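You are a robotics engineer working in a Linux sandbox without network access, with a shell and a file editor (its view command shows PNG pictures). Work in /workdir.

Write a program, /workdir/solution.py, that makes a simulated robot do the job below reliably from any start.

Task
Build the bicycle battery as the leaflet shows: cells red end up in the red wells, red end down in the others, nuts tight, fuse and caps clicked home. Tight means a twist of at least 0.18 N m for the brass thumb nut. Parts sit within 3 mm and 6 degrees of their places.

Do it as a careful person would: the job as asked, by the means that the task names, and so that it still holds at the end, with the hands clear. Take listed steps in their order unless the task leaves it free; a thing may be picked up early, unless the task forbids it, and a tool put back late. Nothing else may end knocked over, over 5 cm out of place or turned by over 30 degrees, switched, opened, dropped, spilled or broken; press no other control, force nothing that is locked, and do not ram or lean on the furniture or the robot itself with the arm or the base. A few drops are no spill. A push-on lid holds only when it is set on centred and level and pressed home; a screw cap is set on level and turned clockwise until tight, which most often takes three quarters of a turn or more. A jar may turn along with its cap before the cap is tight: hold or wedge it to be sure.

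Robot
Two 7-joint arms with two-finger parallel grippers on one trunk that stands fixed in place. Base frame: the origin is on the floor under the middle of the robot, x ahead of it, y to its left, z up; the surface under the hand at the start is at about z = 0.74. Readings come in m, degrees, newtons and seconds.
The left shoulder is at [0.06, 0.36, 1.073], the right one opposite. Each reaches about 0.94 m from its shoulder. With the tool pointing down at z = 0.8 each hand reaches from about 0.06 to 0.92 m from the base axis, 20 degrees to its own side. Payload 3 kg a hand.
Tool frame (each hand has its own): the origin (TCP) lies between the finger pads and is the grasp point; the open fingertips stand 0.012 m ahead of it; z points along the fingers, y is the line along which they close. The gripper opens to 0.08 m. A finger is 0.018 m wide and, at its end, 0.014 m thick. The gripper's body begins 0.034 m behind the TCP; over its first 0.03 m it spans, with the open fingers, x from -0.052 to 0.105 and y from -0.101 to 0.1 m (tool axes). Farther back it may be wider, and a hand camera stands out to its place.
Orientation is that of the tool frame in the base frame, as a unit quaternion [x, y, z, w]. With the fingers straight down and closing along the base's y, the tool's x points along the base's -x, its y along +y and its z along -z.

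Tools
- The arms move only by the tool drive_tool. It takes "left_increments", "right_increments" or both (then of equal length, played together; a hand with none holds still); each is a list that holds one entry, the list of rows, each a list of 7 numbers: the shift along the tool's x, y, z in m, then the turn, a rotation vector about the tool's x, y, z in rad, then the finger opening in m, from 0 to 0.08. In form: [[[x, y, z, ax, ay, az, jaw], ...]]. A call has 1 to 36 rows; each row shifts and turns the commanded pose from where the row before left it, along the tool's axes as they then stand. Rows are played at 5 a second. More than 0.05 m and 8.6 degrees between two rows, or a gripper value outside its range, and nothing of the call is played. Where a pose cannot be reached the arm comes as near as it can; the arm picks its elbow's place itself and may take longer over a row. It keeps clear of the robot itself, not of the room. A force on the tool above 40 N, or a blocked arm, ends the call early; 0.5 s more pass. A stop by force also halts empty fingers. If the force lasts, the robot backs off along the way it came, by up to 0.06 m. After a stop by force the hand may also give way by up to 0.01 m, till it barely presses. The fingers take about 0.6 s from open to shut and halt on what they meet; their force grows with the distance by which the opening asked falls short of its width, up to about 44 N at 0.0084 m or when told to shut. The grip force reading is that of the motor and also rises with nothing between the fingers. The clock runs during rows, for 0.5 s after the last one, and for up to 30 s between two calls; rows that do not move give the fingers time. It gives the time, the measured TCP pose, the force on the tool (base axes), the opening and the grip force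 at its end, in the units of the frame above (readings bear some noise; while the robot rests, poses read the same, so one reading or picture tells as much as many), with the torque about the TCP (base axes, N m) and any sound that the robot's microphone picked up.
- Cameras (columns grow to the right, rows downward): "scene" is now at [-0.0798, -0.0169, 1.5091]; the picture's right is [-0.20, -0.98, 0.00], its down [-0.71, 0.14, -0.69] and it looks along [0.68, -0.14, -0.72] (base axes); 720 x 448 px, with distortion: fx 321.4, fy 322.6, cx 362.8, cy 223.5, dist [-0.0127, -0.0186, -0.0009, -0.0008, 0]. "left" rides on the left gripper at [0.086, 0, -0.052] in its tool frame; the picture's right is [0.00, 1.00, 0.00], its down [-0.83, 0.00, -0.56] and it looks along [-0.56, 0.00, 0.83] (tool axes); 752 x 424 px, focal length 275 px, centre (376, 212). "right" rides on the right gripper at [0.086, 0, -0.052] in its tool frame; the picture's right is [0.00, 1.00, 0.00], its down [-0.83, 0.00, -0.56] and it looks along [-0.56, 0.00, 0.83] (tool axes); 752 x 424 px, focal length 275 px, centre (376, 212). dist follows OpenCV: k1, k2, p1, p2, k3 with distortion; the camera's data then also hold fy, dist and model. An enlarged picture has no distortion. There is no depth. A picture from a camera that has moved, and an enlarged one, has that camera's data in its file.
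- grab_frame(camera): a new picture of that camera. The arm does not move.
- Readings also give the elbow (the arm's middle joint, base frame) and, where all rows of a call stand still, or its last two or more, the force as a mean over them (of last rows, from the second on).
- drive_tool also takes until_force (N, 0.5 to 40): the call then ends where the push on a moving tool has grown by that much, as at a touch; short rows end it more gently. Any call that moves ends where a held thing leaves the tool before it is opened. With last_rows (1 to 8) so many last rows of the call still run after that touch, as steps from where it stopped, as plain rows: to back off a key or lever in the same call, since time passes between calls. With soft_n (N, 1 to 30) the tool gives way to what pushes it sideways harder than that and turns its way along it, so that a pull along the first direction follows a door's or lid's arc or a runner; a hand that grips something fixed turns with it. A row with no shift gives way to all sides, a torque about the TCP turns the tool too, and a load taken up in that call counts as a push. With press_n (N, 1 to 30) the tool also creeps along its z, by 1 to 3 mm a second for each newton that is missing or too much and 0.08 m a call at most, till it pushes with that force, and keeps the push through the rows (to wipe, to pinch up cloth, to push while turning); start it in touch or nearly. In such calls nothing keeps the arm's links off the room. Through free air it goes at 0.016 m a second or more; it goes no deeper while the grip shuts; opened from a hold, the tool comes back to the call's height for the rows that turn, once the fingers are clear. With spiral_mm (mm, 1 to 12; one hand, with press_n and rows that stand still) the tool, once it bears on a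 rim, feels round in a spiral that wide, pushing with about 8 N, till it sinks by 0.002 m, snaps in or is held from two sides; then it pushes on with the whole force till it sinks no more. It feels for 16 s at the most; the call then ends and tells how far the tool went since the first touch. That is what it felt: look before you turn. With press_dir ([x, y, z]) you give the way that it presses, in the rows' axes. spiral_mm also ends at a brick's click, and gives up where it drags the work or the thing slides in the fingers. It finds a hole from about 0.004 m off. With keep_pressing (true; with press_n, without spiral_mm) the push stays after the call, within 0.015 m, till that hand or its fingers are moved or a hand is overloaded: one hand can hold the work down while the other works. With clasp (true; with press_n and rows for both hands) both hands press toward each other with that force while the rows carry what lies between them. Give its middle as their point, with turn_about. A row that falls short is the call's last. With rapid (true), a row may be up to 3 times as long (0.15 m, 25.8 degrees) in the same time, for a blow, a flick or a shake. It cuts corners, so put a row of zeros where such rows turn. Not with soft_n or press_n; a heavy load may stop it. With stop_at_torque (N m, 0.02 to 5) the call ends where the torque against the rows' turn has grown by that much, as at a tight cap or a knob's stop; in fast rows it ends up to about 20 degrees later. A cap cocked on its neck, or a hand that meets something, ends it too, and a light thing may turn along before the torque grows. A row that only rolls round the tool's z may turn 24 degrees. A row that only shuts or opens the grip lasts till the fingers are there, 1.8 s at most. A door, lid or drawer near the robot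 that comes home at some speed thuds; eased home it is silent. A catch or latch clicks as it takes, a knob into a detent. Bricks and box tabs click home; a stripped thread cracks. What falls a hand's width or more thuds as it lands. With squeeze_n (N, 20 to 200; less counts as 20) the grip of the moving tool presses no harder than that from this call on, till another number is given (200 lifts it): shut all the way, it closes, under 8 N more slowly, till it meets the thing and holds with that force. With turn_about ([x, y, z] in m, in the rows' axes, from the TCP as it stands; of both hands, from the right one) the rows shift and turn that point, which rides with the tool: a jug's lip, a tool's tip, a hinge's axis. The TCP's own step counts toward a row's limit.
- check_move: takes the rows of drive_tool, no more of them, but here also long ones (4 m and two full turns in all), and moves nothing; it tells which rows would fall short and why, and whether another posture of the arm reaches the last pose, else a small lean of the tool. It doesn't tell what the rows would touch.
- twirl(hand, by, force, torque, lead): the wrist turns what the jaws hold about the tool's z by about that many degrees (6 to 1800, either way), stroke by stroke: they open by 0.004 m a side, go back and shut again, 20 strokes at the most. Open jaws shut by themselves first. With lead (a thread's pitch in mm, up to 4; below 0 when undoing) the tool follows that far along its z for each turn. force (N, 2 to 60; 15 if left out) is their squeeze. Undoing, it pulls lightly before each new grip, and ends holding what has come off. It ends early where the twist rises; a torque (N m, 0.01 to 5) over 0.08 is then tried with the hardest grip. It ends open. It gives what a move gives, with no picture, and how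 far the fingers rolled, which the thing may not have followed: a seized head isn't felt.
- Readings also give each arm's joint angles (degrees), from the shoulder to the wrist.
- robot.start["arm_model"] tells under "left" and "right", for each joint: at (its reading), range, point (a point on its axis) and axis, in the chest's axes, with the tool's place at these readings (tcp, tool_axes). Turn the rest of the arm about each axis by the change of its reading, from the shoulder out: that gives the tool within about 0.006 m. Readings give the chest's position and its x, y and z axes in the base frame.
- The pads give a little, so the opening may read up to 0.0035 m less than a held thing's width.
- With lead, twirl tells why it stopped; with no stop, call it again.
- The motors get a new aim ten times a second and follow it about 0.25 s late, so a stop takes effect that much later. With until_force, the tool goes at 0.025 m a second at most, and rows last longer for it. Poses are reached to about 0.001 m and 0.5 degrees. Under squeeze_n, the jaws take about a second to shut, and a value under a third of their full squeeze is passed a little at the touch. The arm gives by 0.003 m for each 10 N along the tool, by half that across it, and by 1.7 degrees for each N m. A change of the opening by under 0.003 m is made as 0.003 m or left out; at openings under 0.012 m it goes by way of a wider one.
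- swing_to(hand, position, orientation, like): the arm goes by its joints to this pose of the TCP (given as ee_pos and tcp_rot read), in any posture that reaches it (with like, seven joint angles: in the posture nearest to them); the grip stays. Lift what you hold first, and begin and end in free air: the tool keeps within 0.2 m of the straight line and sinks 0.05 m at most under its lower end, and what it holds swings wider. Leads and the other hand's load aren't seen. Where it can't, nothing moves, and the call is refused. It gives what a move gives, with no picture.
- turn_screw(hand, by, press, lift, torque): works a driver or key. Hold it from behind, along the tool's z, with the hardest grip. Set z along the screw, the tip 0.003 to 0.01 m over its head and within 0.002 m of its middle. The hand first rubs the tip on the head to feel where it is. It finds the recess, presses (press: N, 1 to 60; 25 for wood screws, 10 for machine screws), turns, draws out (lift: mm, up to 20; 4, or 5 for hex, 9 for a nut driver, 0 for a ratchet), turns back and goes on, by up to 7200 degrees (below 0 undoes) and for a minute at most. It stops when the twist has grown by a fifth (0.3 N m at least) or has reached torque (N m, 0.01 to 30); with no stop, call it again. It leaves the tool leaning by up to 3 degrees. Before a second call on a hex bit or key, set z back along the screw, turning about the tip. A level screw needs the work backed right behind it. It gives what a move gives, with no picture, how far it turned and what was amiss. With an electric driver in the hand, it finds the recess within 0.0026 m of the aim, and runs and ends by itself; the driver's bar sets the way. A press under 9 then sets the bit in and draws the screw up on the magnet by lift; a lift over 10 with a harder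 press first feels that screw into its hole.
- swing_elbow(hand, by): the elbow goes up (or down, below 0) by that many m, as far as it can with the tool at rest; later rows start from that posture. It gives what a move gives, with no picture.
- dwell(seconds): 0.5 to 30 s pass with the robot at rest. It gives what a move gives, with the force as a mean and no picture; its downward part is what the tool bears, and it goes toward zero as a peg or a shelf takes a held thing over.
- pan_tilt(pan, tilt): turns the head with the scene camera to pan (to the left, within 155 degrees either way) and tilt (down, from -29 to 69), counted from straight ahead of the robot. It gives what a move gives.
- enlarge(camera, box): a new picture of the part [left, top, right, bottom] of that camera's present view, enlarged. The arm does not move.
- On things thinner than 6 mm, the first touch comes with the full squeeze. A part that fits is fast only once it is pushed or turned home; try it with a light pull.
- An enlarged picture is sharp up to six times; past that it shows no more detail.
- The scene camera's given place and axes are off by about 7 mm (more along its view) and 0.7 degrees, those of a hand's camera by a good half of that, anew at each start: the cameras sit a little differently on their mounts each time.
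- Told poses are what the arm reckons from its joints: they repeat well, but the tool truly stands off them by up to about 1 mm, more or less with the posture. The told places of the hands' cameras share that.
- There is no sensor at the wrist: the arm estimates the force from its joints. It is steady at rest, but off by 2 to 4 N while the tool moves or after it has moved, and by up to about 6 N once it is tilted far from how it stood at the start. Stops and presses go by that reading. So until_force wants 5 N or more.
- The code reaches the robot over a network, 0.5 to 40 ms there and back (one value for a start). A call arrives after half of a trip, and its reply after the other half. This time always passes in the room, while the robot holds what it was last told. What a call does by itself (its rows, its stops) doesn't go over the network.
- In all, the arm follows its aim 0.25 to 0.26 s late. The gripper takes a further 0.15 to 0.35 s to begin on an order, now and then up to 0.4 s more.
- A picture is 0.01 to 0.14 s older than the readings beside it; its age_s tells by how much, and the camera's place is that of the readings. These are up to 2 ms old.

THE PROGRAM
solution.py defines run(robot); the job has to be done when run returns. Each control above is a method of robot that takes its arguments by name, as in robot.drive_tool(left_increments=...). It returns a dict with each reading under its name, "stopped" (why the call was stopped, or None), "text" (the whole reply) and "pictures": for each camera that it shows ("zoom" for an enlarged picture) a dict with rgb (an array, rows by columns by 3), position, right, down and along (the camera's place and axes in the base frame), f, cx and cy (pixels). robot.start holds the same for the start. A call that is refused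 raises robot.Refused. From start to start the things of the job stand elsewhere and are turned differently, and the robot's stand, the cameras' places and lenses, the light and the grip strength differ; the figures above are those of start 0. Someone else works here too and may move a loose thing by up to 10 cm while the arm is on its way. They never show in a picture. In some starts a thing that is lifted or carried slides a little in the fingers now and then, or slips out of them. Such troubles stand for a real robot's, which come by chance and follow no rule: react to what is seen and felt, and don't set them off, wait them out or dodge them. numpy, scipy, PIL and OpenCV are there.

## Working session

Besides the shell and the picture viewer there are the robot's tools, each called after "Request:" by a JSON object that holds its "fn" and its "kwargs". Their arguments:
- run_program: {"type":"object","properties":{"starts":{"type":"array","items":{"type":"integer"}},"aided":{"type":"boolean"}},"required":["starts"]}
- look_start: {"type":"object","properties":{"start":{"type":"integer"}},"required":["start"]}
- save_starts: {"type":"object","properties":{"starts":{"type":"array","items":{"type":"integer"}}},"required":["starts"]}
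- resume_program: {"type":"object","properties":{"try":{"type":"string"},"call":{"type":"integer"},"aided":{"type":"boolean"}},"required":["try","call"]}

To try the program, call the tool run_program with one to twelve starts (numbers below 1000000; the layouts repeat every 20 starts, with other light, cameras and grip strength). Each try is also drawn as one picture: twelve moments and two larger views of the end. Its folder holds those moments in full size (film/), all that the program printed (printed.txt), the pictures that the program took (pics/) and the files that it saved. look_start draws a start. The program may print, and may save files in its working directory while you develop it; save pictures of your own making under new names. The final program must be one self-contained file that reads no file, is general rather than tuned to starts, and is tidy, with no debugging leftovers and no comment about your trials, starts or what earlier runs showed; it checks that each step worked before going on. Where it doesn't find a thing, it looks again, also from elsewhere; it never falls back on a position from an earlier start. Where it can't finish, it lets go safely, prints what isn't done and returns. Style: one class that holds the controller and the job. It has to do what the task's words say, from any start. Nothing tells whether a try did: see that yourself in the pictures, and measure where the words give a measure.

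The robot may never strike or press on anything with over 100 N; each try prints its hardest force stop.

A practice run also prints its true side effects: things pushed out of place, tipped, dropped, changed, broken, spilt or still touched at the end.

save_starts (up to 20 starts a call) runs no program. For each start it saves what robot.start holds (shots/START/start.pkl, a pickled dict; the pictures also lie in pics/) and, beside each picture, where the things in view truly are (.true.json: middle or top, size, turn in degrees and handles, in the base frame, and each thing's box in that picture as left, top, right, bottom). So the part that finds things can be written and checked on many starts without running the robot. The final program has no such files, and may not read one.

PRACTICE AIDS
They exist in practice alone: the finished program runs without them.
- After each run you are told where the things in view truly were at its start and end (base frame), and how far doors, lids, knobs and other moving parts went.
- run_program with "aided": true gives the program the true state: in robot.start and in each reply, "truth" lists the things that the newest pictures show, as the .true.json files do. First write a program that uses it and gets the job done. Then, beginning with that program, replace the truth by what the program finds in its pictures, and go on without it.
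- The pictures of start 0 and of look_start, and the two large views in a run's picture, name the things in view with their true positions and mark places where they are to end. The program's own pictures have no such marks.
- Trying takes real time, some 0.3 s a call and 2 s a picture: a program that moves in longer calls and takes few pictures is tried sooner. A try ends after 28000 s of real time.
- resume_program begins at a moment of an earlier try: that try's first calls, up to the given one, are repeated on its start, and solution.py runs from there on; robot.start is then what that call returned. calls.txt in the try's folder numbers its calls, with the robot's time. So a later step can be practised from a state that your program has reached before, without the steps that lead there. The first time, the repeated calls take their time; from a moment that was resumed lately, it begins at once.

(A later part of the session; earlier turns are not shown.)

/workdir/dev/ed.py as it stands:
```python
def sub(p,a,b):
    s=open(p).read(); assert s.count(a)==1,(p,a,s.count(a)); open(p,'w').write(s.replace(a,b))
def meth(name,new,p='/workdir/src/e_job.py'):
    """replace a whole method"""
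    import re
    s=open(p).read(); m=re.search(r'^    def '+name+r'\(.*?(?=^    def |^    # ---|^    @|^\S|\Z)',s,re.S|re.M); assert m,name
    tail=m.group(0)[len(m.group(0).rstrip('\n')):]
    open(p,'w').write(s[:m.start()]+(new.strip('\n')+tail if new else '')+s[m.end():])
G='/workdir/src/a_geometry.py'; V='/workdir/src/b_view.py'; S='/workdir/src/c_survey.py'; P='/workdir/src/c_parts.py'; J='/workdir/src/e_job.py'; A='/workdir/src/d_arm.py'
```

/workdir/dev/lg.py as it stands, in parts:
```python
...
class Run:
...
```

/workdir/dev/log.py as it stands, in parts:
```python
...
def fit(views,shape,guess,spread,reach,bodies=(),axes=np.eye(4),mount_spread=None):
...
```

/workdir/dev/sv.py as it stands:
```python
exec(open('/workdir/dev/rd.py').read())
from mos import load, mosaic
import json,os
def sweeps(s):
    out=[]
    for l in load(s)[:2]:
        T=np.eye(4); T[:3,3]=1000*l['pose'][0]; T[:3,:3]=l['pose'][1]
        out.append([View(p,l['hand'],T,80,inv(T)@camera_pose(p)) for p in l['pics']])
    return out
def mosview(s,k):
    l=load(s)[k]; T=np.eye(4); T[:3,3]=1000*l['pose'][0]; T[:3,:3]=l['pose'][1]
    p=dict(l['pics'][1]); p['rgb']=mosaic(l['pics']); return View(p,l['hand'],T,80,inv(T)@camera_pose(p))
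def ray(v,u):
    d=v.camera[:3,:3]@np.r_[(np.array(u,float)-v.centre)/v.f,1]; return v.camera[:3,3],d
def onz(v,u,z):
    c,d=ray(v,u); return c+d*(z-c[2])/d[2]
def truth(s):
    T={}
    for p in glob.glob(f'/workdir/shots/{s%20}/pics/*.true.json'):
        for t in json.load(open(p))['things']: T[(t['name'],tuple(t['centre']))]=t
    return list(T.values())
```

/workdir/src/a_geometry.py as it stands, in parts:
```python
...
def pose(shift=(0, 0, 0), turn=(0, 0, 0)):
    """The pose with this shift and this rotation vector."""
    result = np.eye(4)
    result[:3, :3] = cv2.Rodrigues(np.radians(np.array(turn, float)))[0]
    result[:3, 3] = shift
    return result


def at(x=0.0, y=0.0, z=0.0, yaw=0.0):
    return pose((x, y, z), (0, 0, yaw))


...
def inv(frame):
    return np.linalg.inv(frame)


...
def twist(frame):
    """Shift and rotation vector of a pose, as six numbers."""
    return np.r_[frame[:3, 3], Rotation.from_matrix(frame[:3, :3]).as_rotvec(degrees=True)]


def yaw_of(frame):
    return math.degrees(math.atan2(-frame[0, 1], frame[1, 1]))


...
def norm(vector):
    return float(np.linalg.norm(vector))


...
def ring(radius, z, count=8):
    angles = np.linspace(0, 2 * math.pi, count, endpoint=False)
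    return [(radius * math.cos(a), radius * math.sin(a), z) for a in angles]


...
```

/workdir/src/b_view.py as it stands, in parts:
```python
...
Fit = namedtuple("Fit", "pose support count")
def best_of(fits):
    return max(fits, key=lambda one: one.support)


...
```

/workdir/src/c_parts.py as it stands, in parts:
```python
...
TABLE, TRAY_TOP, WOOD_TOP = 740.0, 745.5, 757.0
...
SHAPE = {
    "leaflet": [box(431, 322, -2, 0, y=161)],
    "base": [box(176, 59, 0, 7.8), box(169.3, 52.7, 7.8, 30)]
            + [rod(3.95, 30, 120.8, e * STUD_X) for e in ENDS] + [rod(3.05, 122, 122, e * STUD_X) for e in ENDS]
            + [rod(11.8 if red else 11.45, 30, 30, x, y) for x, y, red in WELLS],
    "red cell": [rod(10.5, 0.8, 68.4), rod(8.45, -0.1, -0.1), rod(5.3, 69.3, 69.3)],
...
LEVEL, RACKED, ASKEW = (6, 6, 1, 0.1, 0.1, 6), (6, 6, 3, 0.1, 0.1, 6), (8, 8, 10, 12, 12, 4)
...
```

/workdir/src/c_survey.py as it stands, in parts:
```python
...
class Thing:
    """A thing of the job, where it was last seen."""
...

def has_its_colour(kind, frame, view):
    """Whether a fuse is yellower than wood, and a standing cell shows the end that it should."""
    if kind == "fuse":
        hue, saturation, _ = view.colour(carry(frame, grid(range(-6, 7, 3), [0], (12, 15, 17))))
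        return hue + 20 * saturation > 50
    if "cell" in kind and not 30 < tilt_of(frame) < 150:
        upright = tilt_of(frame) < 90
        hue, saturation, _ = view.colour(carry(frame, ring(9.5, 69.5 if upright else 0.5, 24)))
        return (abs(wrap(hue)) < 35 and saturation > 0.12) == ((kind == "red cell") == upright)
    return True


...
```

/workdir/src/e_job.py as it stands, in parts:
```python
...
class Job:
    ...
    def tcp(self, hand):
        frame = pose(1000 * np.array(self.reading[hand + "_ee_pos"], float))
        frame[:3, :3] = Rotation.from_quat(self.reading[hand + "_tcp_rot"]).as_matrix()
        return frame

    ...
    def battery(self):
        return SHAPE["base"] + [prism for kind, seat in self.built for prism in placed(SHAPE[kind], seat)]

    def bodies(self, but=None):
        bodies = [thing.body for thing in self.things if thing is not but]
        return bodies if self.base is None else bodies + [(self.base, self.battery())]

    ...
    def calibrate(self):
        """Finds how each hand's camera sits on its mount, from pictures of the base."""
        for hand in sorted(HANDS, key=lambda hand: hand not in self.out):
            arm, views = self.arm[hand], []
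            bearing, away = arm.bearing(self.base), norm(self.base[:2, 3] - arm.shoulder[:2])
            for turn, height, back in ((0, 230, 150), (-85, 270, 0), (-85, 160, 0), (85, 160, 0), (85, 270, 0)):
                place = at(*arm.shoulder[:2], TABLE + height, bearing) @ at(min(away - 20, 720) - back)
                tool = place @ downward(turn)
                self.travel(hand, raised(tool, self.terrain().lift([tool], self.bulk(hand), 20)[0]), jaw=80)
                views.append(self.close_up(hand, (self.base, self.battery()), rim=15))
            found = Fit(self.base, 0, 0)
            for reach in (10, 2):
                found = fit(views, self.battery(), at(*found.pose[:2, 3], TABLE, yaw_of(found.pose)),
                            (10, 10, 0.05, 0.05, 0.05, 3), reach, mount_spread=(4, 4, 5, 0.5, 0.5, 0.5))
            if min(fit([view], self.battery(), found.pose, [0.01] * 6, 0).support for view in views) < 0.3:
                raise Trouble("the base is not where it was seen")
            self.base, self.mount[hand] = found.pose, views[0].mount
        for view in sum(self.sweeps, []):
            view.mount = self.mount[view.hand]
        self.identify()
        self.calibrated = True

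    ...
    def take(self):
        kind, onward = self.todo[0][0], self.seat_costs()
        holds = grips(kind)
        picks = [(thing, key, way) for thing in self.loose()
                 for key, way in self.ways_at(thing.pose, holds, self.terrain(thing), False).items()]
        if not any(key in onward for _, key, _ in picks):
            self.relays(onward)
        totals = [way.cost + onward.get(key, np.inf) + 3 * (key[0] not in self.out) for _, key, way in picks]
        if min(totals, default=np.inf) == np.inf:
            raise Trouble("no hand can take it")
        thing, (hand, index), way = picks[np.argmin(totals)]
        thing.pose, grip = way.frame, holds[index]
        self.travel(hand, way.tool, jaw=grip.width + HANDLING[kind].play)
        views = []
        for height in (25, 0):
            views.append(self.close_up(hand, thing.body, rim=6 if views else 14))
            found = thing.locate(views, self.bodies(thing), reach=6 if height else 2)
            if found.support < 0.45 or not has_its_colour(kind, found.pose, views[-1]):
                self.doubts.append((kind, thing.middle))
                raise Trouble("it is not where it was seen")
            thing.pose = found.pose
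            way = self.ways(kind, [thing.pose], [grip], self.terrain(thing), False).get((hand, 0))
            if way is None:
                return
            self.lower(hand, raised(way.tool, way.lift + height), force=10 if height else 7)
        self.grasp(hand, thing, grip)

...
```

```bash
cd /workdir && head -60 runs/022_start67/printed.txt | cut -c1-260; ls runs/022_start67 runs/022_start67/film | head -40
```

```text
[11s c16] identify 13s missing {} base (array([531.88,  -2.47]), -172.9)
      lea77(752,-1) boa89(439,-414) cov87(564,-207) hol81(345,-286) red99(508,167) red96(458,213) red95(508,213) red93(458,168) blu85(508,122) red83(507,259) blu78(458,121) blu70(457,260) blu58(507,306) blu56(456,306) cap93(400,-17) nut89(290,100) fus88(307,-4
[39s c26]    swing right [-7.2, 17.8, 45.9, 120.7, -17.2, 47.9, -73.3] -> [35.5, 12.5, 1.7, 121.3, -0.4, 46.3, -85.0]
      fit#0 calibrate v14 s=0.66 n=2421 d=[ 2.19 -4.16  0.  ] r=[0.01 0.07 0.78]
      fit#1 calibrate v14 s=0.66 n=2422 d=[-0.41  0.24  0.  ] r=[0.02 0.07 0.19]
      fit#2 calibrate v10 s=0.89 n=469 d=[-0. -0. -0.] r=[-0.  0. -0.]
      fit#3 calibrate v11 s=0.89 n=494 d=[0. 0. 0.] r=[ 0. -0.  0.]
      fit#4 calibrate v12 s=0.88 n=422 d=[ 0. -0.  0.] r=[-0.  0. -0.]
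      fit#5 calibrate v13 s=0.38 n=491 d=[-0. -0. -0.] r=[-0.  0.  0.]
      fit#6 calibrate v14 s=0.34 n=546 d=[-0.  0.  0.] r=[ 0. -0.  0.]
      fit#7 calibrate v19 s=0.87 n=2197 d=[ 1.91 -1.39  0.  ] r=[-0.01 -0.03 -1.2 ]
      fit#8 calibrate v19 s=0.87 n=2197 d=[-0. -0.  0.] r=[-0.01 -0.02 -0.  ]
      fit#9 calibrate v15 s=0.85 n=486 d=[-0.  0. -0.] r=[ 0. -0.  0.]
      fit#10 calibrate v16 s=0.86 n=452 d=[-0. -0.  0.] r=[-0.  0. -0.]
      fit#11 calibrate v17 s=0.86 n=426 d=[0. 0. 0.] r=[ 0. -0. -0.]
      fit#12 calibrate v18 s=0.92 n=379 d=[-0. -0. -0.] r=[-0.  0.  0.]
      fit#13 calibrate v19 s=0.88 n=454 d=[0. 0. 0.] r=[ 0. -0.  0.]
[59s c39] identify 10s missing {} base (array([531.36,  -5.49]), -172.1)
      lea79(747,3) boa89(442,-414) cov86(564,-206) hol81(345,-288) red96(461,209) red94(511,209) red92(461,164) blu83(511,118) red83(512,163) red82(511,256) blu73(461,117) blu68(460,256) blu59(460,302) blu53(511,302) cap93(395,-17) fus88(302,-47) cap87(284,-16
[59s c39] calibrated {'left': array([ 83.89,  -1.69, -53.75,  -0.19,  -0.25,   0.17]), 'right': array([ 86.52,  -4.15, -52.6 ,  -0.12,   0.44,  -0.86])}
      fit#14 take v20 s=0.99 n=115 d=[ 0.1  -0.92  1.07] r=[-0.01  0.02 -0.  ]
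      play c42 lower left ok=True {'until_force': 10} z=805.1 err=[0.05 0.72 0.  ] rot=[ 0.14 -0.03  0.06] F=[-1.7, 0.4, -0.5] T=[0.28, -0.1, 0.3] jaw=27.6/0N None
      fit#15 take v21 s=0.98 n=283 d=[ 0.23  0.07 -0.5 ] r=[-0.01  0.01  0.01]
      play c44 lower left ok=True {'until_force': 7} z=779.4 err=[ 0.51  0.46 -0.2 ] rot=[-0.32 -0.09  0.07] F=[-1.5, 0.5, 0.3] T=[0.2, -0.32, 0.44] jaw=27.6/0N None
[80s c44] GRASP spacer left at [631.88 276.25 758.6 ] tilt 0 slant 0 grip [ 0.  0. 39.] q [ 27.  35. -17. 119.  20.  29. -20.]
      play c45 grasp left ok=True {'squeeze_n': 30} z=779.5 err=[ 0.  -0.1  0.1] rot=[ 0. -0.  0.] F=[-1.7, 0.5, 0.5] T=[0.17, -0.34, 0.44] jaw=14.8/24N None
      fit#16 grasp v22 s=0.99 n=96 d=[ 0.21  0.14 -0.17] r=[ 0.06 -0.27  0.01]
[84s c47] INSERT spacer [74.  0.] cost 2.3 lift 21.8 slant 1 held [ 0.27 -0.11  0.07]
      fit#17 measure_load v23 s=0.92 n=90 d=[0.   0.03 0.02] r=[-0.02 -0.11 -0.  ]
      fit#18 locate_battery v24 s=0.91 n=638 d=[ 4.37 -2.21 -0.72] r=[-0.01 -0.01 -0.95]
      fit#19 locate_battery v24 s=0.92 n=638 d=[ 0.04 -0.03 -0.12] r=[-0.01 -0.01  0.01]
      play c51 lower left ok=True {'until_force': 10} z=905.5 err=[-0.26  0.11  0.45] rot=[-0.22  0.12  0.16] F=[-0.8, 0.8, 0.1] T=[0.05, 0.09, 0.42] jaw=14.8/24N None
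      fit#20 locate_battery v25 s=0.94 n=611 d=[ 0.12 -0.3   0.32] r=[-0.    0.03 -0.05]
      fit#21 locate_battery v25 s=0.94 n=611 d=[-0.01  0.01  0.04] r=[-0.    0.02  0.  ]
      play c57 push_in left ok=True {'until_force': 7} z=831.4 err=[-0.32 -0.21  0.55] rot=[-0.22  0.12  0.1 ] F=[-0.9, 0.0, 0.6] T=[0.04, -0.18, 0.45] jaw=14.8/24N None
      fit#22 best_of v26 s=0.93 n=100 d=[-0.22  0.24  1.41] r=[ 0.01  0.07 -0.  ]
      fit#23 best_of v26 s=0.17 n=100 d=[-0.    0.18 -1.67] r=[-0.11  0.15  0.  ]
[101s c60] DONE spacer 1 base [535.85  -8.  ] -173.1
      fit#24 take v27 s=0.21 n=116 d=[ 1.8   0.96 -0.07] r=[ 0. -0.  0.]
spacer: it is not where it was seen
[117s c66]    swing left [2.9, -47.3, -27.1, 136.2, -19.5, 87.8, 14.4] -> [-37.0, -40.6, 0.3, 137.1, 0.4, 83.3, -7.2]
[126s c79] identify 9s missing {} base (array([534.66,  -8.32]), -173.1)
      lea79(746,4) boa89(441,-413) cov83(563,-205) hol79(345,-287) red98(461,162) red97(512,162) red95(461,208) red94(511,254) red93(511,208) blu81(511,116) blu79(461,116) blu68(460,255) blu67(460,301) blu57(510,301) cap95(395,-15) cap90(283,-164) fus90(305,-4
      fit#25 take v38 s=0.22 n=116 d=[-5.24  3.38 -0.02] r=[ 0.   -0.01 -0.  ]
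spacer: it is not where it was seen
[152s c95] identify 9s missing {} base (array([530.38,  -4.73]), -172.1)
      lea78(746,3) boa92(440,-414) cov86(563,-205) hol79(344,-287) red98(510,163) red96(461,209) red94(510,209) red93(460,164) red89(511,256) blu81(511,118) blu77(461,117) blu72(460,256) blu64(460,302) blu59(510,302) cap95(394,-16) nut88(281,101) cap87(282,-16
      fit#26 take v49 s=0.24 n=116 d=[-4.75  4.03  0.  ] r=[ 0. -0. -0.]
spacer: it is not where it was seen
[178s c111] identify 9s missing {'spacer': 1} base (array([530.91,  -4.5 ]), -172.0)
      lea78(746,4) boa89(441,-414) cov86(563,-205) hol80(344,-287) red98(461,163) red96(511,162) red96(461,209) red95(511,209) blu89(511,117) red83(511,255) blu78(461,116) blu64(461,255) blu54(460,301) blu52(510,302) cap95(395,-15) cap93(283,-164) nut87(289,99
[195s c124] identify 19s missing {'spacer': 1} base (array([531.08,  -7.89]), -171.9)
      lea78(746,4) boa89(441,-414) cov86(563,-205) hol80(344,-287) red98(461,163) red96(511,162) red96(461,209) red95(511,209) blu89(511,117) red83(511,255) blu78(461,116) blu70(461,255) blu62(511,301) blu55(461,301) cap95(395,-15) cap93(283,-164) nut87(289,99
[218s c126]    swing left [-4.6, 28.4, 35.5, 66.7, -11.7, 108.8, 13.1] -> [19.4, 24.6, 0.4, 67.2, 1.5, 107.7, 4.9]
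[226s c139] identify 24s missing {} base (array([531.08,  -7.89]), -171.9)
      lea78(746,4) boa89(441,-409) hol87(347,-283) cov86(563,-205) red98(461,163) red96(511,162) red96(461,209) red95(511,209) blu89(511,117) red83(511,255) blu81(462,117) blu70(461,255) blu62(511,301) blu55(461,301) nut97(393,160) cap95(395,-15) fus94(306,-45
      fit#27 take v80 s=0.11 n=116 d=[-0.97  2.48 -0.01] r=[ 0. -0. -0.]
spacer: it is not where it was seen
[266s c155] identify 8s missing {} base (array([534.73,  -7.42]), -173.1)
      lea79(747,4) boa88(441,-413) cov85(563,-206) hol79(342,-287) red96(461,163) red94(511,164) red92(461,209) red92(512,209) blu84(512,117) red76(511,255) blu70(461,117) blu68(461,256) blu52(460,302) blu50(511,302) cap93(394,-16) cap90(283,-165) nut88(392,16
runs/022_start67:
calls.txt
film
film.png
log.pkl
pics
printed.txt
solution.py

runs/022_start67/film:
00_0s.png
01_45s.png
02_80s.png
03_113s.png
04_164s.png
05_253s.png
06_325s.png
07_426s.png
08_552s.png
09_745s.png
10_946s.png
11_1135s.png
```

```bash
cd /workdir && python3 dev/lg.py 022_start67 2 3 4 5 6 24
```

```text
(no output)
```

View /workdir/v/a.png

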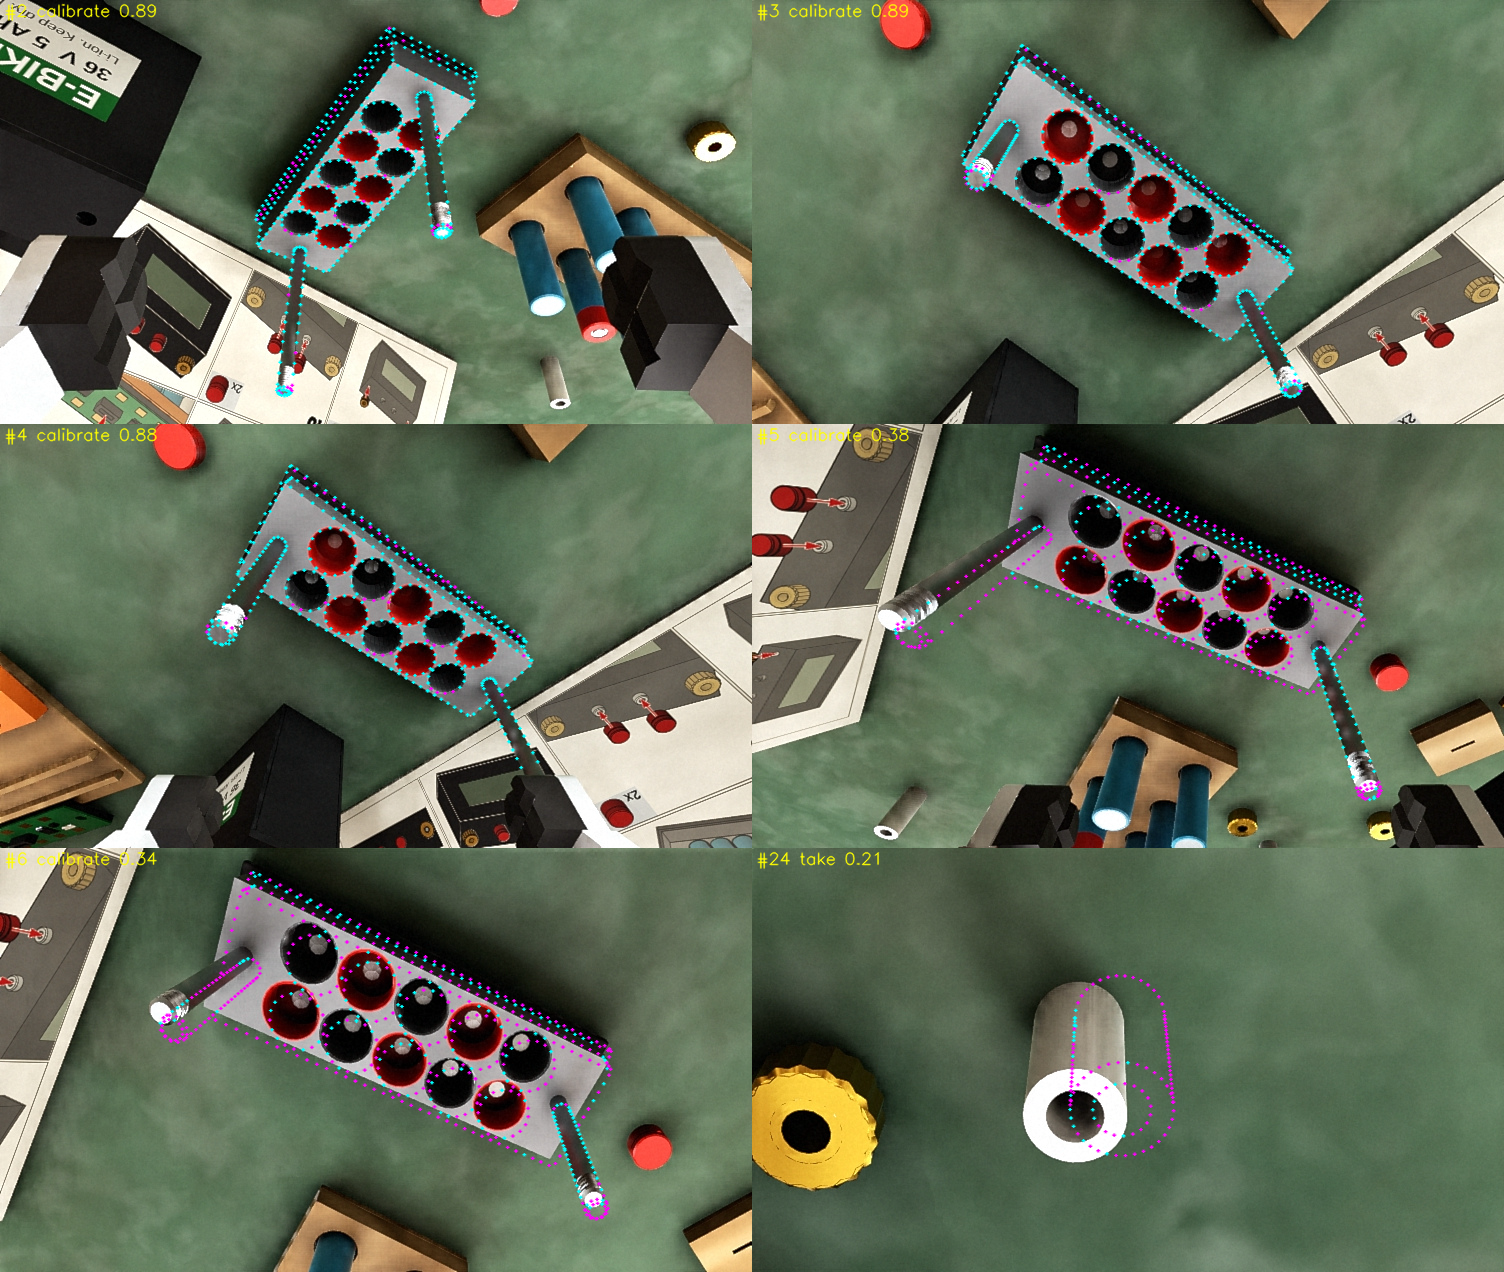

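```bash
cd /workdir && grep -n "" runs/022_start69/printed.txt | sed -n 62,125p | cut -c1-270
```

```text
62:      play c88 grasp left ok=True {'squeeze_n': 30} z=767.3 err=[0. 0. 0.] rot=[-0. -0.  0.] F=[0.8, -0.8, 0.8] T=[0.0, -0.03, -0.02] jaw=51.6/27N None
63:      fit#36 grasp v36 s=0.91 n=345 d=[-0.55  0.14 -0.2 ] r=[ 0.17 -0.01  0.01]
64:[150s c90] INSERT holder [0. 0.] cost 0.9 lift 0.0 slant 0 held [ 0.37 -0.14  1.36]
65:      fit#37 measure_load v37 s=0.93 n=345 d=[ 0.   -0.05 -0.08] r=[ 0.05 -0.08 -0.05]
66:      fit#38 locate_battery v38 s=0.93 n=280 d=[-0.46 -0.04 -0.23] r=[ 0.01 -0.01  0.19]
67:      fit#39 locate_battery v38 s=0.91 n=210 d=[-0.11 -0.04 -0.07] r=[ 0.   -0.    0.05]
68:      play c95 lower left ok=True {'until_force': 10} z=882.0 err=[-0.04 -0.45  1.05] rot=[-0.12  0.07  0.07] F=[0.1, 0.5, 0.7] T=[-0.1, -0.02, -0.04] jaw=51.6/27N None
69:      play c100 push_in left ok=False {'until_force': 7} z=821.0 err=[-0.24 -0.75  2.55] rot=[-0.28 -0.09 -0.09] F=[-0.5, -0.1, 1.8] T=[-0.05, -0.12, 0.05] jaw=51.6/26N stopped in row 18 (left hand): the force on the tool changed by as much as was asked; the 
70:      fit#40 best_of v39 s=0.92 n=341 d=[ 0.1  -0.61  0.72] r=[-0.13 -0.16  0.15]
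71:      fit#41 best_of v39 s=0.29 n=371 d=[-0.09 -0.84 -1.77] r=[ 0.25 -0.11 -0.04]
72:[167s c103] DONE holder 3 base [633.41 -63.47] 87.5
73:      fit#42 take v40 s=0.98 n=293 d=[ 0.53  0.59 -0.06] r=[-0.29 -0.05 -0.08]
74:      play c107 lower right ok=True {'until_force': 10} z=794.9 err=[0.94 0.28 0.04] rot=[-0.19 -0.08 -0.17] F=[1.2, -0.4, 0.6] T=[-0.09, -0.06, 0.27] jaw=19.9/0N None
75:      fit#43 take v41 s=0.96 n=542 d=[-0.12  0.13  0.01] r=[ 0.19  0.01 -0.  ]
76:      play c109 lower right ok=True {'until_force': 7} z=770.8 err=[ 0.5  -1.15  0.96] rot=[0.11 0.42 0.12] F=[0.3, 1.9, -1.0] T=[-0.04, -0.15, 0.38] jaw=19.9/0N None
77:[184s c109] GRASP board right at [ 547.61 -318.98  754.65] tilt 27 slant 27 grip [ 0.  0. 21.] q [ 19.  36. -16. 115.  16.  58. -92.]
78:      play c110 grasp right ok=True {'squeeze_n': 30} z=770.8 err=[0.2 0.  0. ] rot=[ 0.07 -0.08 -0.02] F=[0.4, 2.0, -0.9] T=[-0.04, -0.12, 0.36] jaw=9.3/26N None
79:      fit#44 grasp v42 s=0.92 n=170 d=[ 0.25 -0.    0.07] r=[0.19 0.01 0.08]
80:[188s c112] INSERT board [0. 0.] cost 1.0 lift 0.0 slant 0 held [-1.11  0.04  1.03]
81:      play c113 travel right ok=False {} z=909.7 err=[-60.38 -78.57   2.66] rot=[-8.65 -0.29  1.17] F=[1.1, 0.5, -0.2] T=[0.01, -0.07, 0.27] jaw=0.0/31N stopped in row 6 (right hand): the held thing left the tool; the commanded pose is now the
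82:board: it slipped out of the fingers
83:[203s c127] identify 10s missing {} base (array([634.1 , -64.24]), 87.4)
84:      lea68(855,76) boa92(641,-196) cov74(740,-257) red86(522,281) blu80(597,408) blu79(514,235) red76(530,326) red74(580,317) red74(588,363) blu73(563,227) blu72(548,416) red71(571,272) blu63(540,371) nut97(504,158) cap95(432,-94) cap95(359,12) nut91(367,202) fus75(
85:      fit#45 locate_battery v53 s=0.86 n=319 d=[-1.04  1.22  0.33] r=[0.01 0.02 0.15]
86:      fit#46 locate_battery v53 s=0.92 n=98 d=[ 0.36 -0.4  -0.03] r=[ 0.01 -0.03 -0.04]
87:      fit#47 best_of v54 s=0.59 n=268 d=[0.15 1.66 3.75] r=[ 0.15 -0.03 -0.06]
88:      fit#48 best_of v54 s=0.31 n=219 d=[ 0.2   1.33 -0.9 ] r=[ 0.01 -0.18  0.09]
89:      fit#49 best_of v55 s=0.58 n=270 d=[0.19 1.66 4.01] r=[ 0.07 -0.01 -0.09]
90:      fit#50 best_of v55 s=0.42 n=247 d=[0.62 1.49 0.58] r=[ 0.29  0.18 -0.05]
91:      fit#51 locate_battery v56 s=0.78 n=730 d=[ 0.18 -0.2  -0.05] r=[-0.1   0.02 -0.01]
92:      fit#52 locate_battery v56 s=0.94 n=345 d=[ 0.26 -0.47 -0.18] r=[ 0.03 -0.01  0.02]
93:      play c135 press left ok=True {'until_force': 24} z=831.0 err=[ 0.18  0.2  -1.  ] rot=[-0.34  0.01  0.01] F=[-1.1, -0.8, 1.7] T=[-0.07, -0.06, 0.0] jaw=0.0/13N None
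94:      fit#53 best_of v57 s=0.25 n=387 d=[-0.89 -0.63 -0.33] r=[-0.09  0.31  0.02]
95:      fit#54 best_of v57 s=0.27 n=454 d=[ 0.52 -0.02  1.19] r=[0.36 0.11 0.32]
96:board: it is not on its seat
97:[244s c150] identify 9s missing {} base (array([634.75, -63.11]), 87.5)
98:      lea68(858,78) boa94(642,-195) cov74(741,-256) blu88(565,228) red85(524,282) red84(573,273) blu80(597,409) red79(531,327) blu77(516,236) red76(589,364) red73(581,319) blu69(548,417) blu67(539,373) nut99(506,159) cap98(433,-93) cap94(360,13) nut87(369,202) fus74(
99:      fit#55 locate_battery v68 s=0.87 n=341 d=[-1.68 -0.18  0.25] r=[0.01 0.01 0.14]
100:      fit#56 locate_battery v68 s=0.90 n=122 d=[ 0.39 -0.31 -0.01] r=[ 0.01 -0.02 -0.06]
101:      fit#57 best_of v69 s=0.56 n=268 d=[0.24 1.89 3.63] r=[ 0.1  -0.03 -0.03]
102:      fit#58 best_of v69 s=0.26 n=223 d=[-0.99  0.61  1.16] r=[-0.14 -0.11 -0.34]
103:      fit#59 best_of v70 s=0.56 n=268 d=[0.24 1.89 3.72] r=[ 0.08  0.06 -0.04]
104:      fit#60 best_of v70 s=0.30 n=249 d=[ 0.61  0.03 -0.08] r=[ 0.08  0.11 -0.05]
105:      fit#61 locate_battery v71 s=0.81 n=730 d=[ 0.48  0.05 -0.03] r=[-0.11  0.02 -0.1 ]
106:      fit#62 locate_battery v71 s=0.87 n=348 d=[ 0.27 -0.47 -0.17] r=[ 0.02 -0.01  0.04]
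107:      play c158 press left ok=True {'until_force': 24} z=831.6 err=[-0.64  0.66 -0.4 ] rot=[ 0.01  0.34 -0.06] F=[-0.4, -1.2, 0.9] T=[0.0, -0.07, 0.03] jaw=0.0/8N None
108:      fit#63 best_of v72 s=0.26 n=361 d=[-0.26 -0.01 -1.22] r=[ 0.08  0.09 -0.09]
109:      fit#64 best_of v72 s=0.25 n=459 d=[ 0.48 -0.06  1.5 ] r=[-0.01  0.49 -0.13]
110:board: it is not on its seat
111:[284s c173] identify 9s missing {} base (array([635.  , -63.98]), 87.5)
112:      lea68(855,77) boa94(642,-196) cov75(741,-256) red87(522,282) blu80(514,237) red79(572,274) blu78(598,408) blu78(563,228) red77(530,328) red75(580,319) red72(588,364) blu68(549,416) blu63(541,371) nut99(505,159) cap98(433,-94) cap95(360,12) nut89(367,204) fus76
113:[300s c176]    swing left [12.0, -50.9, -32.1, 135.2, -24.2, 91.1, 20.3] -> [-36.8, -40.4, 0.2, 136.5, 0.2, 84.1, -6.4]
114:      fit#65 locate_battery v83 s=0.76 n=319 d=[-1.99  0.29  0.29] r=[ 0.03  0.01 -0.05]
115:      fit#66 locate_battery v83 s=0.68 n=98 d=[ 0.32 -0.2   0.01] r=[0.01 0.03 0.11]
116:      fit#67 best_of v84 s=0.62 n=268 d=[-0.41  1.61  3.68] r=[-0.1  -0.12  0.03]
117:      fit#68 best_of v84 s=0.34 n=220 d=[ 0.01  0.92 -1.51] r=[ 0.05 -0.02  0.22]
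118:      fit#69 best_of v85 s=0.60 n=268 d=[-0.49  1.47  3.46] r=[ 0.09 -0.19  0.01]
119:      fit#70 best_of v85 s=0.46 n=254 d=[-0.08  1.1   0.63] r=[ 0.06  0.35 -0.02]
120:      fit#71 locate_battery v86 s=0.79 n=730 d=[ 0.36  0.36 -0.1 ] r=[-0.09  0.03  0.1 ]
121:      fit#72 locate_battery v86 s=0.92 n=347 d=[ 0.2  -0.32 -0.06] r=[ 0.02 -0.    0.02]
122:      play c183 press left ok=True {'until_force': 24} z=830.4 err=[ 0.59  0.61 -1.6 ] rot=[-0.34  0.24  0.2 ] F=[-2.1, -0.2, 1.9] T=[-0.06, -0.13, -0.02] jaw=0.0/8N None
123:      fit#73 best_of v87 s=0.24 n=361 d=[-0.29 -0.17 -0.84] r=[-0.01 -0.16  0.28]
124:      fit#74 best_of v87 s=0.23 n=459 d=[0.43 0.06 1.74] r=[ 0.08  0.54 -0.18]
125:board: it is not on its seat
```

View /workdir/runs/022_start69/film.png

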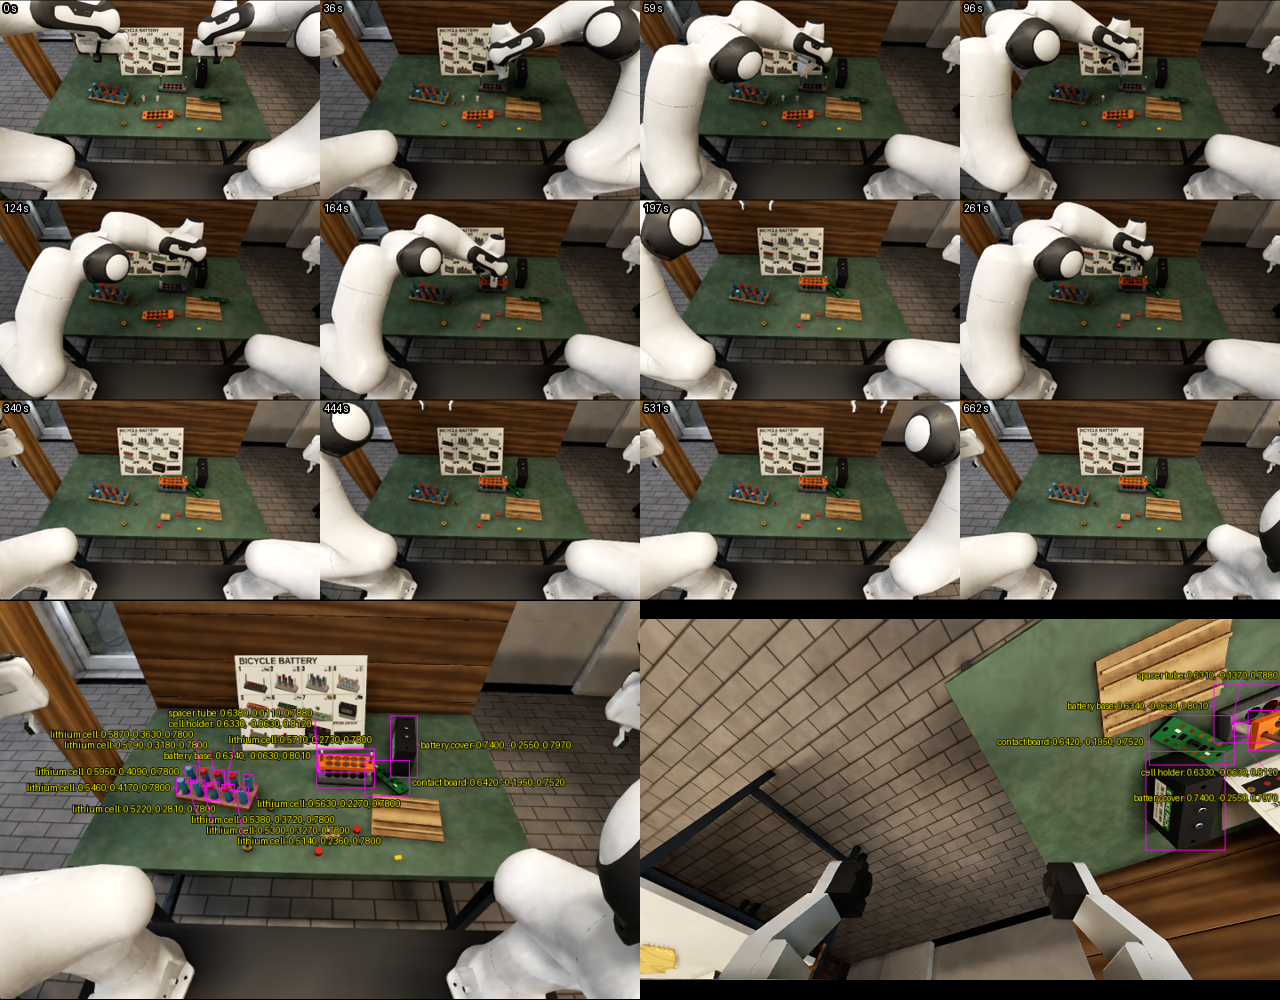

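```bash
cd /workdir && cat dev/rd.py | head -30 && python3 - <<'P'
exec(open('dev/ed.py').read())
meth('locate','''
    def locate(self, views, bodies=(), reach=4.0, around=0.0):
        """Fits the thing near its pose. Till it fits well, other slants and places around are tried."""
        slants = [(0, 0), (20, 0), (-20, 0), (0, 9), (0, -9)] if self.spread is ASKEW else [(0, 0)]
        shifts = [(0, 0, 0)] + (ring(around / 2, 0, 6) + ring(around, 0, 12) if around else [])
        best = Fit(self.pose, 0.0, 0)
        for shift, slant in product(shifts, slants):
            if best.support < 0.8:
                guess = at(*shift) @ self.pose @ pose(turn=(*slant, 0))
                best = best_of([best, fit(views, self.shape, guess, self.spread, reach, bodies)])
        return best
''',S)
sub(S,'''def has_its_colour(''','''def fit_mount(views, base):
    """Corrects the mount in views of the base from several sides. Gives the base's fit in the worst of them."""
    seen = np.array([base.locate([view], around=12).pose for view in views])
    turns = np.vstack([np.c_[np.eye(2), -view.tcp[:2, :2]] for view in views])
    x, y, *shift = np.linalg.lstsq(turns, seen[:, :2, 3].ravel(), rcond=None)[0]
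    for view in views:
        view.mount = at(*shift) @ view.mount
    frame = at(x, y, TABLE, yaw_of(seen.mean(0)))
    for reach in (5, 2):
        frame = fit(views, base.shape, at(*frame[:2, 3], TABLE, yaw_of(frame)), (10, 10, 0.05, 0.05, 0.05, 3), reach,
                    mount_spread=(4, 4, 5, 0.5, 0.5, 0.5)).pose
    return Fit(frame, min(fit([view], base.shape, frame, [0.01] * 6, 0).support for view in views), 0)


def has_its_colour(''')
sub(J,'''            found = Fit(self.base, 0, 0)
            for reach in (10, 2):
                found = fit(views, self.battery(), at(*found.pose[:2, 3], TABLE, yaw_of(found.pose)),
                            (10, 10, 0.05, 0.05, 0.05, 3), reach, mount_spread=(4, 4, 5, 0.5, 0.5, 0.5))
            if min(fit([view], self.battery(), found.pose, [0.01] * 6, 0).support for view in views) < 0.3:
''','''            found = fit_mount(views, Thing("base", self.base, (6, 6, 5, 0.3, 0.3, 3), self.battery()))
            if found.support < 0.5:
''')
sub(J,"found = thing.locate(views, self.bodies(thing), reach=6 if height else 2)","found = thing.locate(views, self.bodies(thing), *(5, 12) if height else (2, 0))")
P
cat > dev/cal.py <<'P'
import sys; sys.argv=['x']; exec(open('/workdir/dev/lg.py').read())
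import time
LENS = np.array([[0, -0.8290, -0.5592, 86], [1, 0, 0, 0], [0, -0.5592, 0.8290, -52], [0, 0, 0, 1]])
rng=np.random.default_rng(0)
for r in ['021_start61','021_start62','022_start64','022_start65','022_start67','022_start69']:
    R=Run(r); ks=[k for k,f in enumerate(R.fits) if f['tag']=='calibrate' and len(f['views'])==5][:4:2]
    for k in ks:
        f=R.fits[k]; vs=[R.view(n) for n in f['views']]; t=time.time()
        x=fit_mount(vs,Thing('base',f['guess'],(6,6,5,.3,.3,3),SHAPE['base'])); m=vs[0].mount
        print(r,vs[0].hand,'s=%.2f'%x.support,x.pose[:2,3],'%.2f'%yaw_of(x.pose),m[:3,3],twist(inv(LENS)@m)[3:],'%.1fs'%(time.time()-t),end=' | ')
        for i in range(3):
            mm=m@pose(rng.normal(0,3.5,3),rng.normal(0,.4,3)); vs=[R.view(n,mm) for n in f['views']]
            y=fit_mount(vs,Thing('base',x.pose@at(*rng.normal(0,4,2),0,rng.normal(0,1.5)),(6,6,5,.3,.3,3),SHAPE['base']))
            print('%.2f/%.2f'%(y.support,norm(twist(inv(m)@vs[0].mount)[:3])),end=' ')
        print()
P
./mk dev/log.py; python3 dev/cal.py
```

```text
import sys,pickle,glob; sys.path.insert(0,'/workdir/dev'); sys.path.insert(0,'/workdir')
from mont import mont
open('/tmp/all.py','w').write(''.join(open(f).read() for f in sorted(glob.glob('/workdir/src/*.py')))) if 0 else None
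for _f in sorted(glob.glob('/workdir/src/*.py')): exec(compile(open(_f).read(),_f,'exec'))
np.set_printoptions(precision=2, suppress=True, linewidth=200)
def mkview(d):
    v=View.__new__(View); v.__dict__.update(d); v.rgb=v.rgb.astype(np.float32); return v
def rd(run):
    L=pickle.load(open(glob.glob(f'/workdir/runs/{run}*/log.pkl')[0],'rb'))
    for l in L: l['v']=mkview(l['view'])
    return L
def u8(v): return np.clip(v.rgb,0,255).astype(np.uint8)
def over(v,items,bodies=(),im=None,col=(0,255,255)):
    im=u8(v) if im is None else im
    for frame,shape in items:
        _,px,_=v.edges(frame,shape,bodies)
        for u in px: cv2.circle(im,tuple(np.round(u*16).astype(int)),14,col,-1,cv2.LINE_AA,4)
    return im
from scipy.optimize import least_squares
def pfit(views,model,x0,sc,ks=(10,7,5,3,3),bodies=()):
    """model(x)->(frame,shape); generic parameter fit through per-edge point tracking"""
    x=np.array(x0,float); sc=np.array(sc,float); x0=x.copy()
    def pts(x,v,mask=None,gap=None,counts=None):
        frame,shape=model(x); eye=carry(inv(frame),v.camera[:3,3])
        return frame,shape,eye
    for k in ks:
        obs=[]
        frame,shape=model(x)
        for v in views:
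            P,px,n=v.edges(frame,shape,bodies)
021_start61 right s=0.85 [ 604.06 -139.56] 136.93 [ 86.97   1.83 -53.15] [-0.14 -0.48  0.08] 0.9s | 0.85/0.00 0.85/0.00 0.85/0.00 
021_start61 left s=0.82 [ 604.69 -138.16] 137.20 [ 90.66  -1.61 -56.09] [-0.51  0.13 -0.28] 0.9s | 0.82/0.00 0.82/0.00 0.82/0.00 
021_start62 right s=0.89 [ 550.46 -149.74] -72.04 [ 92.93   1.41 -59.2 ] [-0.36 -0.12 -0.41] 1.3s | 0.89/0.00 0.89/0.00 0.89/0.00 
021_start62 left s=0.89 [ 551.16 -150.46] -72.14 [ 88.04   1.81 -54.09] [ 0.15 -0.27 -0.38] 0.8s | 0.89/0.00 0.89/0.00 0.89/0.00 
022_start64 right s=0.86 [637.58 -82.1 ] -134.83 [ 86.05  -0.7  -50.1 ] [-0.19  0.28  0.18] 3.1s | 0.86/0.00 0.86/0.00 0.86/0.00 
022_start64 left s=0.89 [638.6  -81.53] -134.65 [ 83.71  -1.81 -55.11] [-0.31 -0.34  0.17] 0.9s | 0.89/0.00 0.89/0.00 0.89/0.00 
022_start65 right s=0.88 [667.29 -96.02] -174.98 [ 87.3   -2.57 -52.  ] [-0.42 -0.19  0.06] 0.8s | 0.88/0.00 0.88/0.00 0.88/0.00 
022_start65 left s=0.87 [667.29 -95.83] -174.98 [ 89.93  -0.27 -49.48] [-0.11 -0.05  0.19] 0.7s | 0.87/0.00 0.87/0.00 0.87/0.00 
022_start67 right s=0.87 [535.98  -7.94] -173.13 [ 83.66  -1.6  -52.22] [-0.01 -0.22  0.13] 1.3s | 0.87/0.00 0.87/0.00 0.37/5.18 
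022_start67 left s=0.84 [535.57  -7.78] -173.11 [ 83.91  -1.67 -53.75] [-0.19 -0.25  0.17] 0.7s | 0.84/0.01 0.84/0.01 0.84/0.01 
022_start69 right s=0.86 [634.38 -63.46] 87.08 [ 87.46   1.86 -57.61] [-0.6  -0.39 -0.14] 0.7s | 0.86/0.00 0.86/0.00 0.86/0.00 
022_start69 left s=0.84 [634.08 -63.23] 87.25 [ 83.48   0.9  -47.55] [-0.25  0.09  0.06] 0.8s | 0.26/14.38 0.84/0.00 0.85/0.01 
```

```bash
cd /workdir && python3 - <<'P'
exec(open('dev/ed.py').read())
sub(S,'''    seen = np.array([base.locate([view], around=12).pose for view in views])
    turns = np.vstack([np.c_[np.eye(2), -view.tcp[:2, :2]] for view in views])
    x, y, *shift = np.linalg.lstsq(turns, seen[:, :2, 3].ravel(), rcond=None)[0]
    for view in views:
        view.mount = at(*shift) @ view.mount
    frame = at(x, y, TABLE, yaw_of(seen.mean(0)))
''','''    seen = [base.locate([view], around=14) for view in views]
    rows = np.vstack([np.c_[np.eye(2), -view.tcp[:2, :2], one.pose[:2, 3]] * one.support ** 3
                      for view, one in zip(views, seen)])
    x, y, *shift = np.linalg.lstsq(rows[:, :4], rows[:, 4], rcond=None)[0]
    for view in views:
        view.mount = at(*shift) @ view.mount
    frame = at(x, y, TABLE, yaw_of(best_of(seen).pose))
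''')
P
sed -i 's/range(3)/range(8)/' dev/cal.py; python3 dev/cal.py
```

```text
021_start61 right s=0.85 [ 604.06 -139.56] 136.93 [ 86.97   1.83 -53.15] [-0.14 -0.48  0.08] 0.9s | 0.85/0.00 0.85/0.00 0.85/0.00 0.85/0.00 0.85/0.00 0.85/0.00 0.85/0.00 0.85/0.00 
021_start61 left s=0.82 [ 604.69 -138.16] 137.20 [ 90.66  -1.61 -56.09] [-0.51  0.13 -0.28] 1.2s | 0.82/0.00 0.82/0.00 0.82/0.00 0.82/0.00 0.82/0.00 0.82/0.00 0.82/0.00 0.82/0.00 
021_start62 right s=0.89 [ 550.46 -149.74] -72.04 [ 92.93   1.41 -59.2 ] [-0.36 -0.12 -0.41] 1.3s | 0.89/0.00 0.89/0.00 0.89/0.00 0.89/0.01 0.89/0.00 0.89/0.01 0.89/0.01 0.89/0.01 
021_start62 left s=0.89 [ 551.16 -150.46] -72.14 [ 88.04   1.81 -54.09] [ 0.15 -0.27 -0.38] 0.8s | 0.89/0.00 0.89/0.00 0.89/0.00 0.89/0.00 0.89/0.00 0.89/0.00 0.89/0.00 0.89/0.00 
022_start64 right s=0.86 [637.58 -82.1 ] -134.83 [ 86.05  -0.7  -50.1 ] [-0.19  0.28  0.18] 2.2s | 0.86/0.00 0.86/0.00 0.86/0.00 0.86/0.00 0.86/0.00 0.86/0.00 0.86/0.00 0.86/0.00 
022_start64 left s=0.89 [638.6  -81.53] -134.65 [ 83.71  -1.81 -55.11] [-0.31 -0.34  0.17] 1.0s | 0.89/0.00 0.89/0.00 0.89/0.00 0.89/0.00 0.89/0.00 0.89/0.00 0.89/0.00 0.89/0.00 
022_start65 right s=0.88 [667.29 -96.02] -174.98 [ 87.3   -2.57 -52.  ] [-0.42 -0.19  0.06] 0.9s | 0.88/0.00 0.88/0.00 0.88/0.00 0.88/0.00 0.88/0.00 0.88/0.00 0.88/0.00 0.88/0.00 
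022_start65 left s=0.87 [667.29 -95.83] -174.98 [ 89.93  -0.27 -49.48] [-0.11 -0.05  0.19] 0.7s | 0.87/0.00 0.87/0.00 0.87/0.00 0.87/0.00 0.87/0.00 0.87/0.00 0.87/0.00 0.87/0.00 
022_start67 right s=0.87 [535.98  -7.94] -173.13 [ 83.66  -1.6  -52.22] [-0.01 -0.22  0.13] 1.3s | 0.87/0.00 0.87/0.00 0.87/0.00 0.87/0.00 0.87/0.00 0.87/0.00 0.87/0.00 0.87/0.00 
022_start67 left s=0.84 [535.57  -7.78] -173.11 [ 83.91  -1.67 -53.75] [-0.19 -0.25  0.17] 1.0s | 0.84/0.01 0.84/0.01 0.84/0.00 0.84/0.01 0.84/0.00 0.84/0.01 0.84/0.01 0.84/0.00 
022_start69 right s=0.86 [634.38 -63.46] 87.08 [ 87.46   1.86 -57.61] [-0.6  -0.39 -0.14] 0.7s | 0.86/0.00 0.86/0.00 0.86/0.00 0.86/0.00 0.86/0.00 0.86/0.00 0.86/0.00 0.86/0.00 
022_start69 left s=0.84 [634.08 -63.23] 87.25 [ 83.48   0.9  -47.55] [-0.25  0.09  0.06] 0.8s | 0.85/0.01 0.85/0.01 0.85/0.00 0.85/0.00 0.85/0.01 0.84/0.00 0.84/0.01 0.85/0.01 
```

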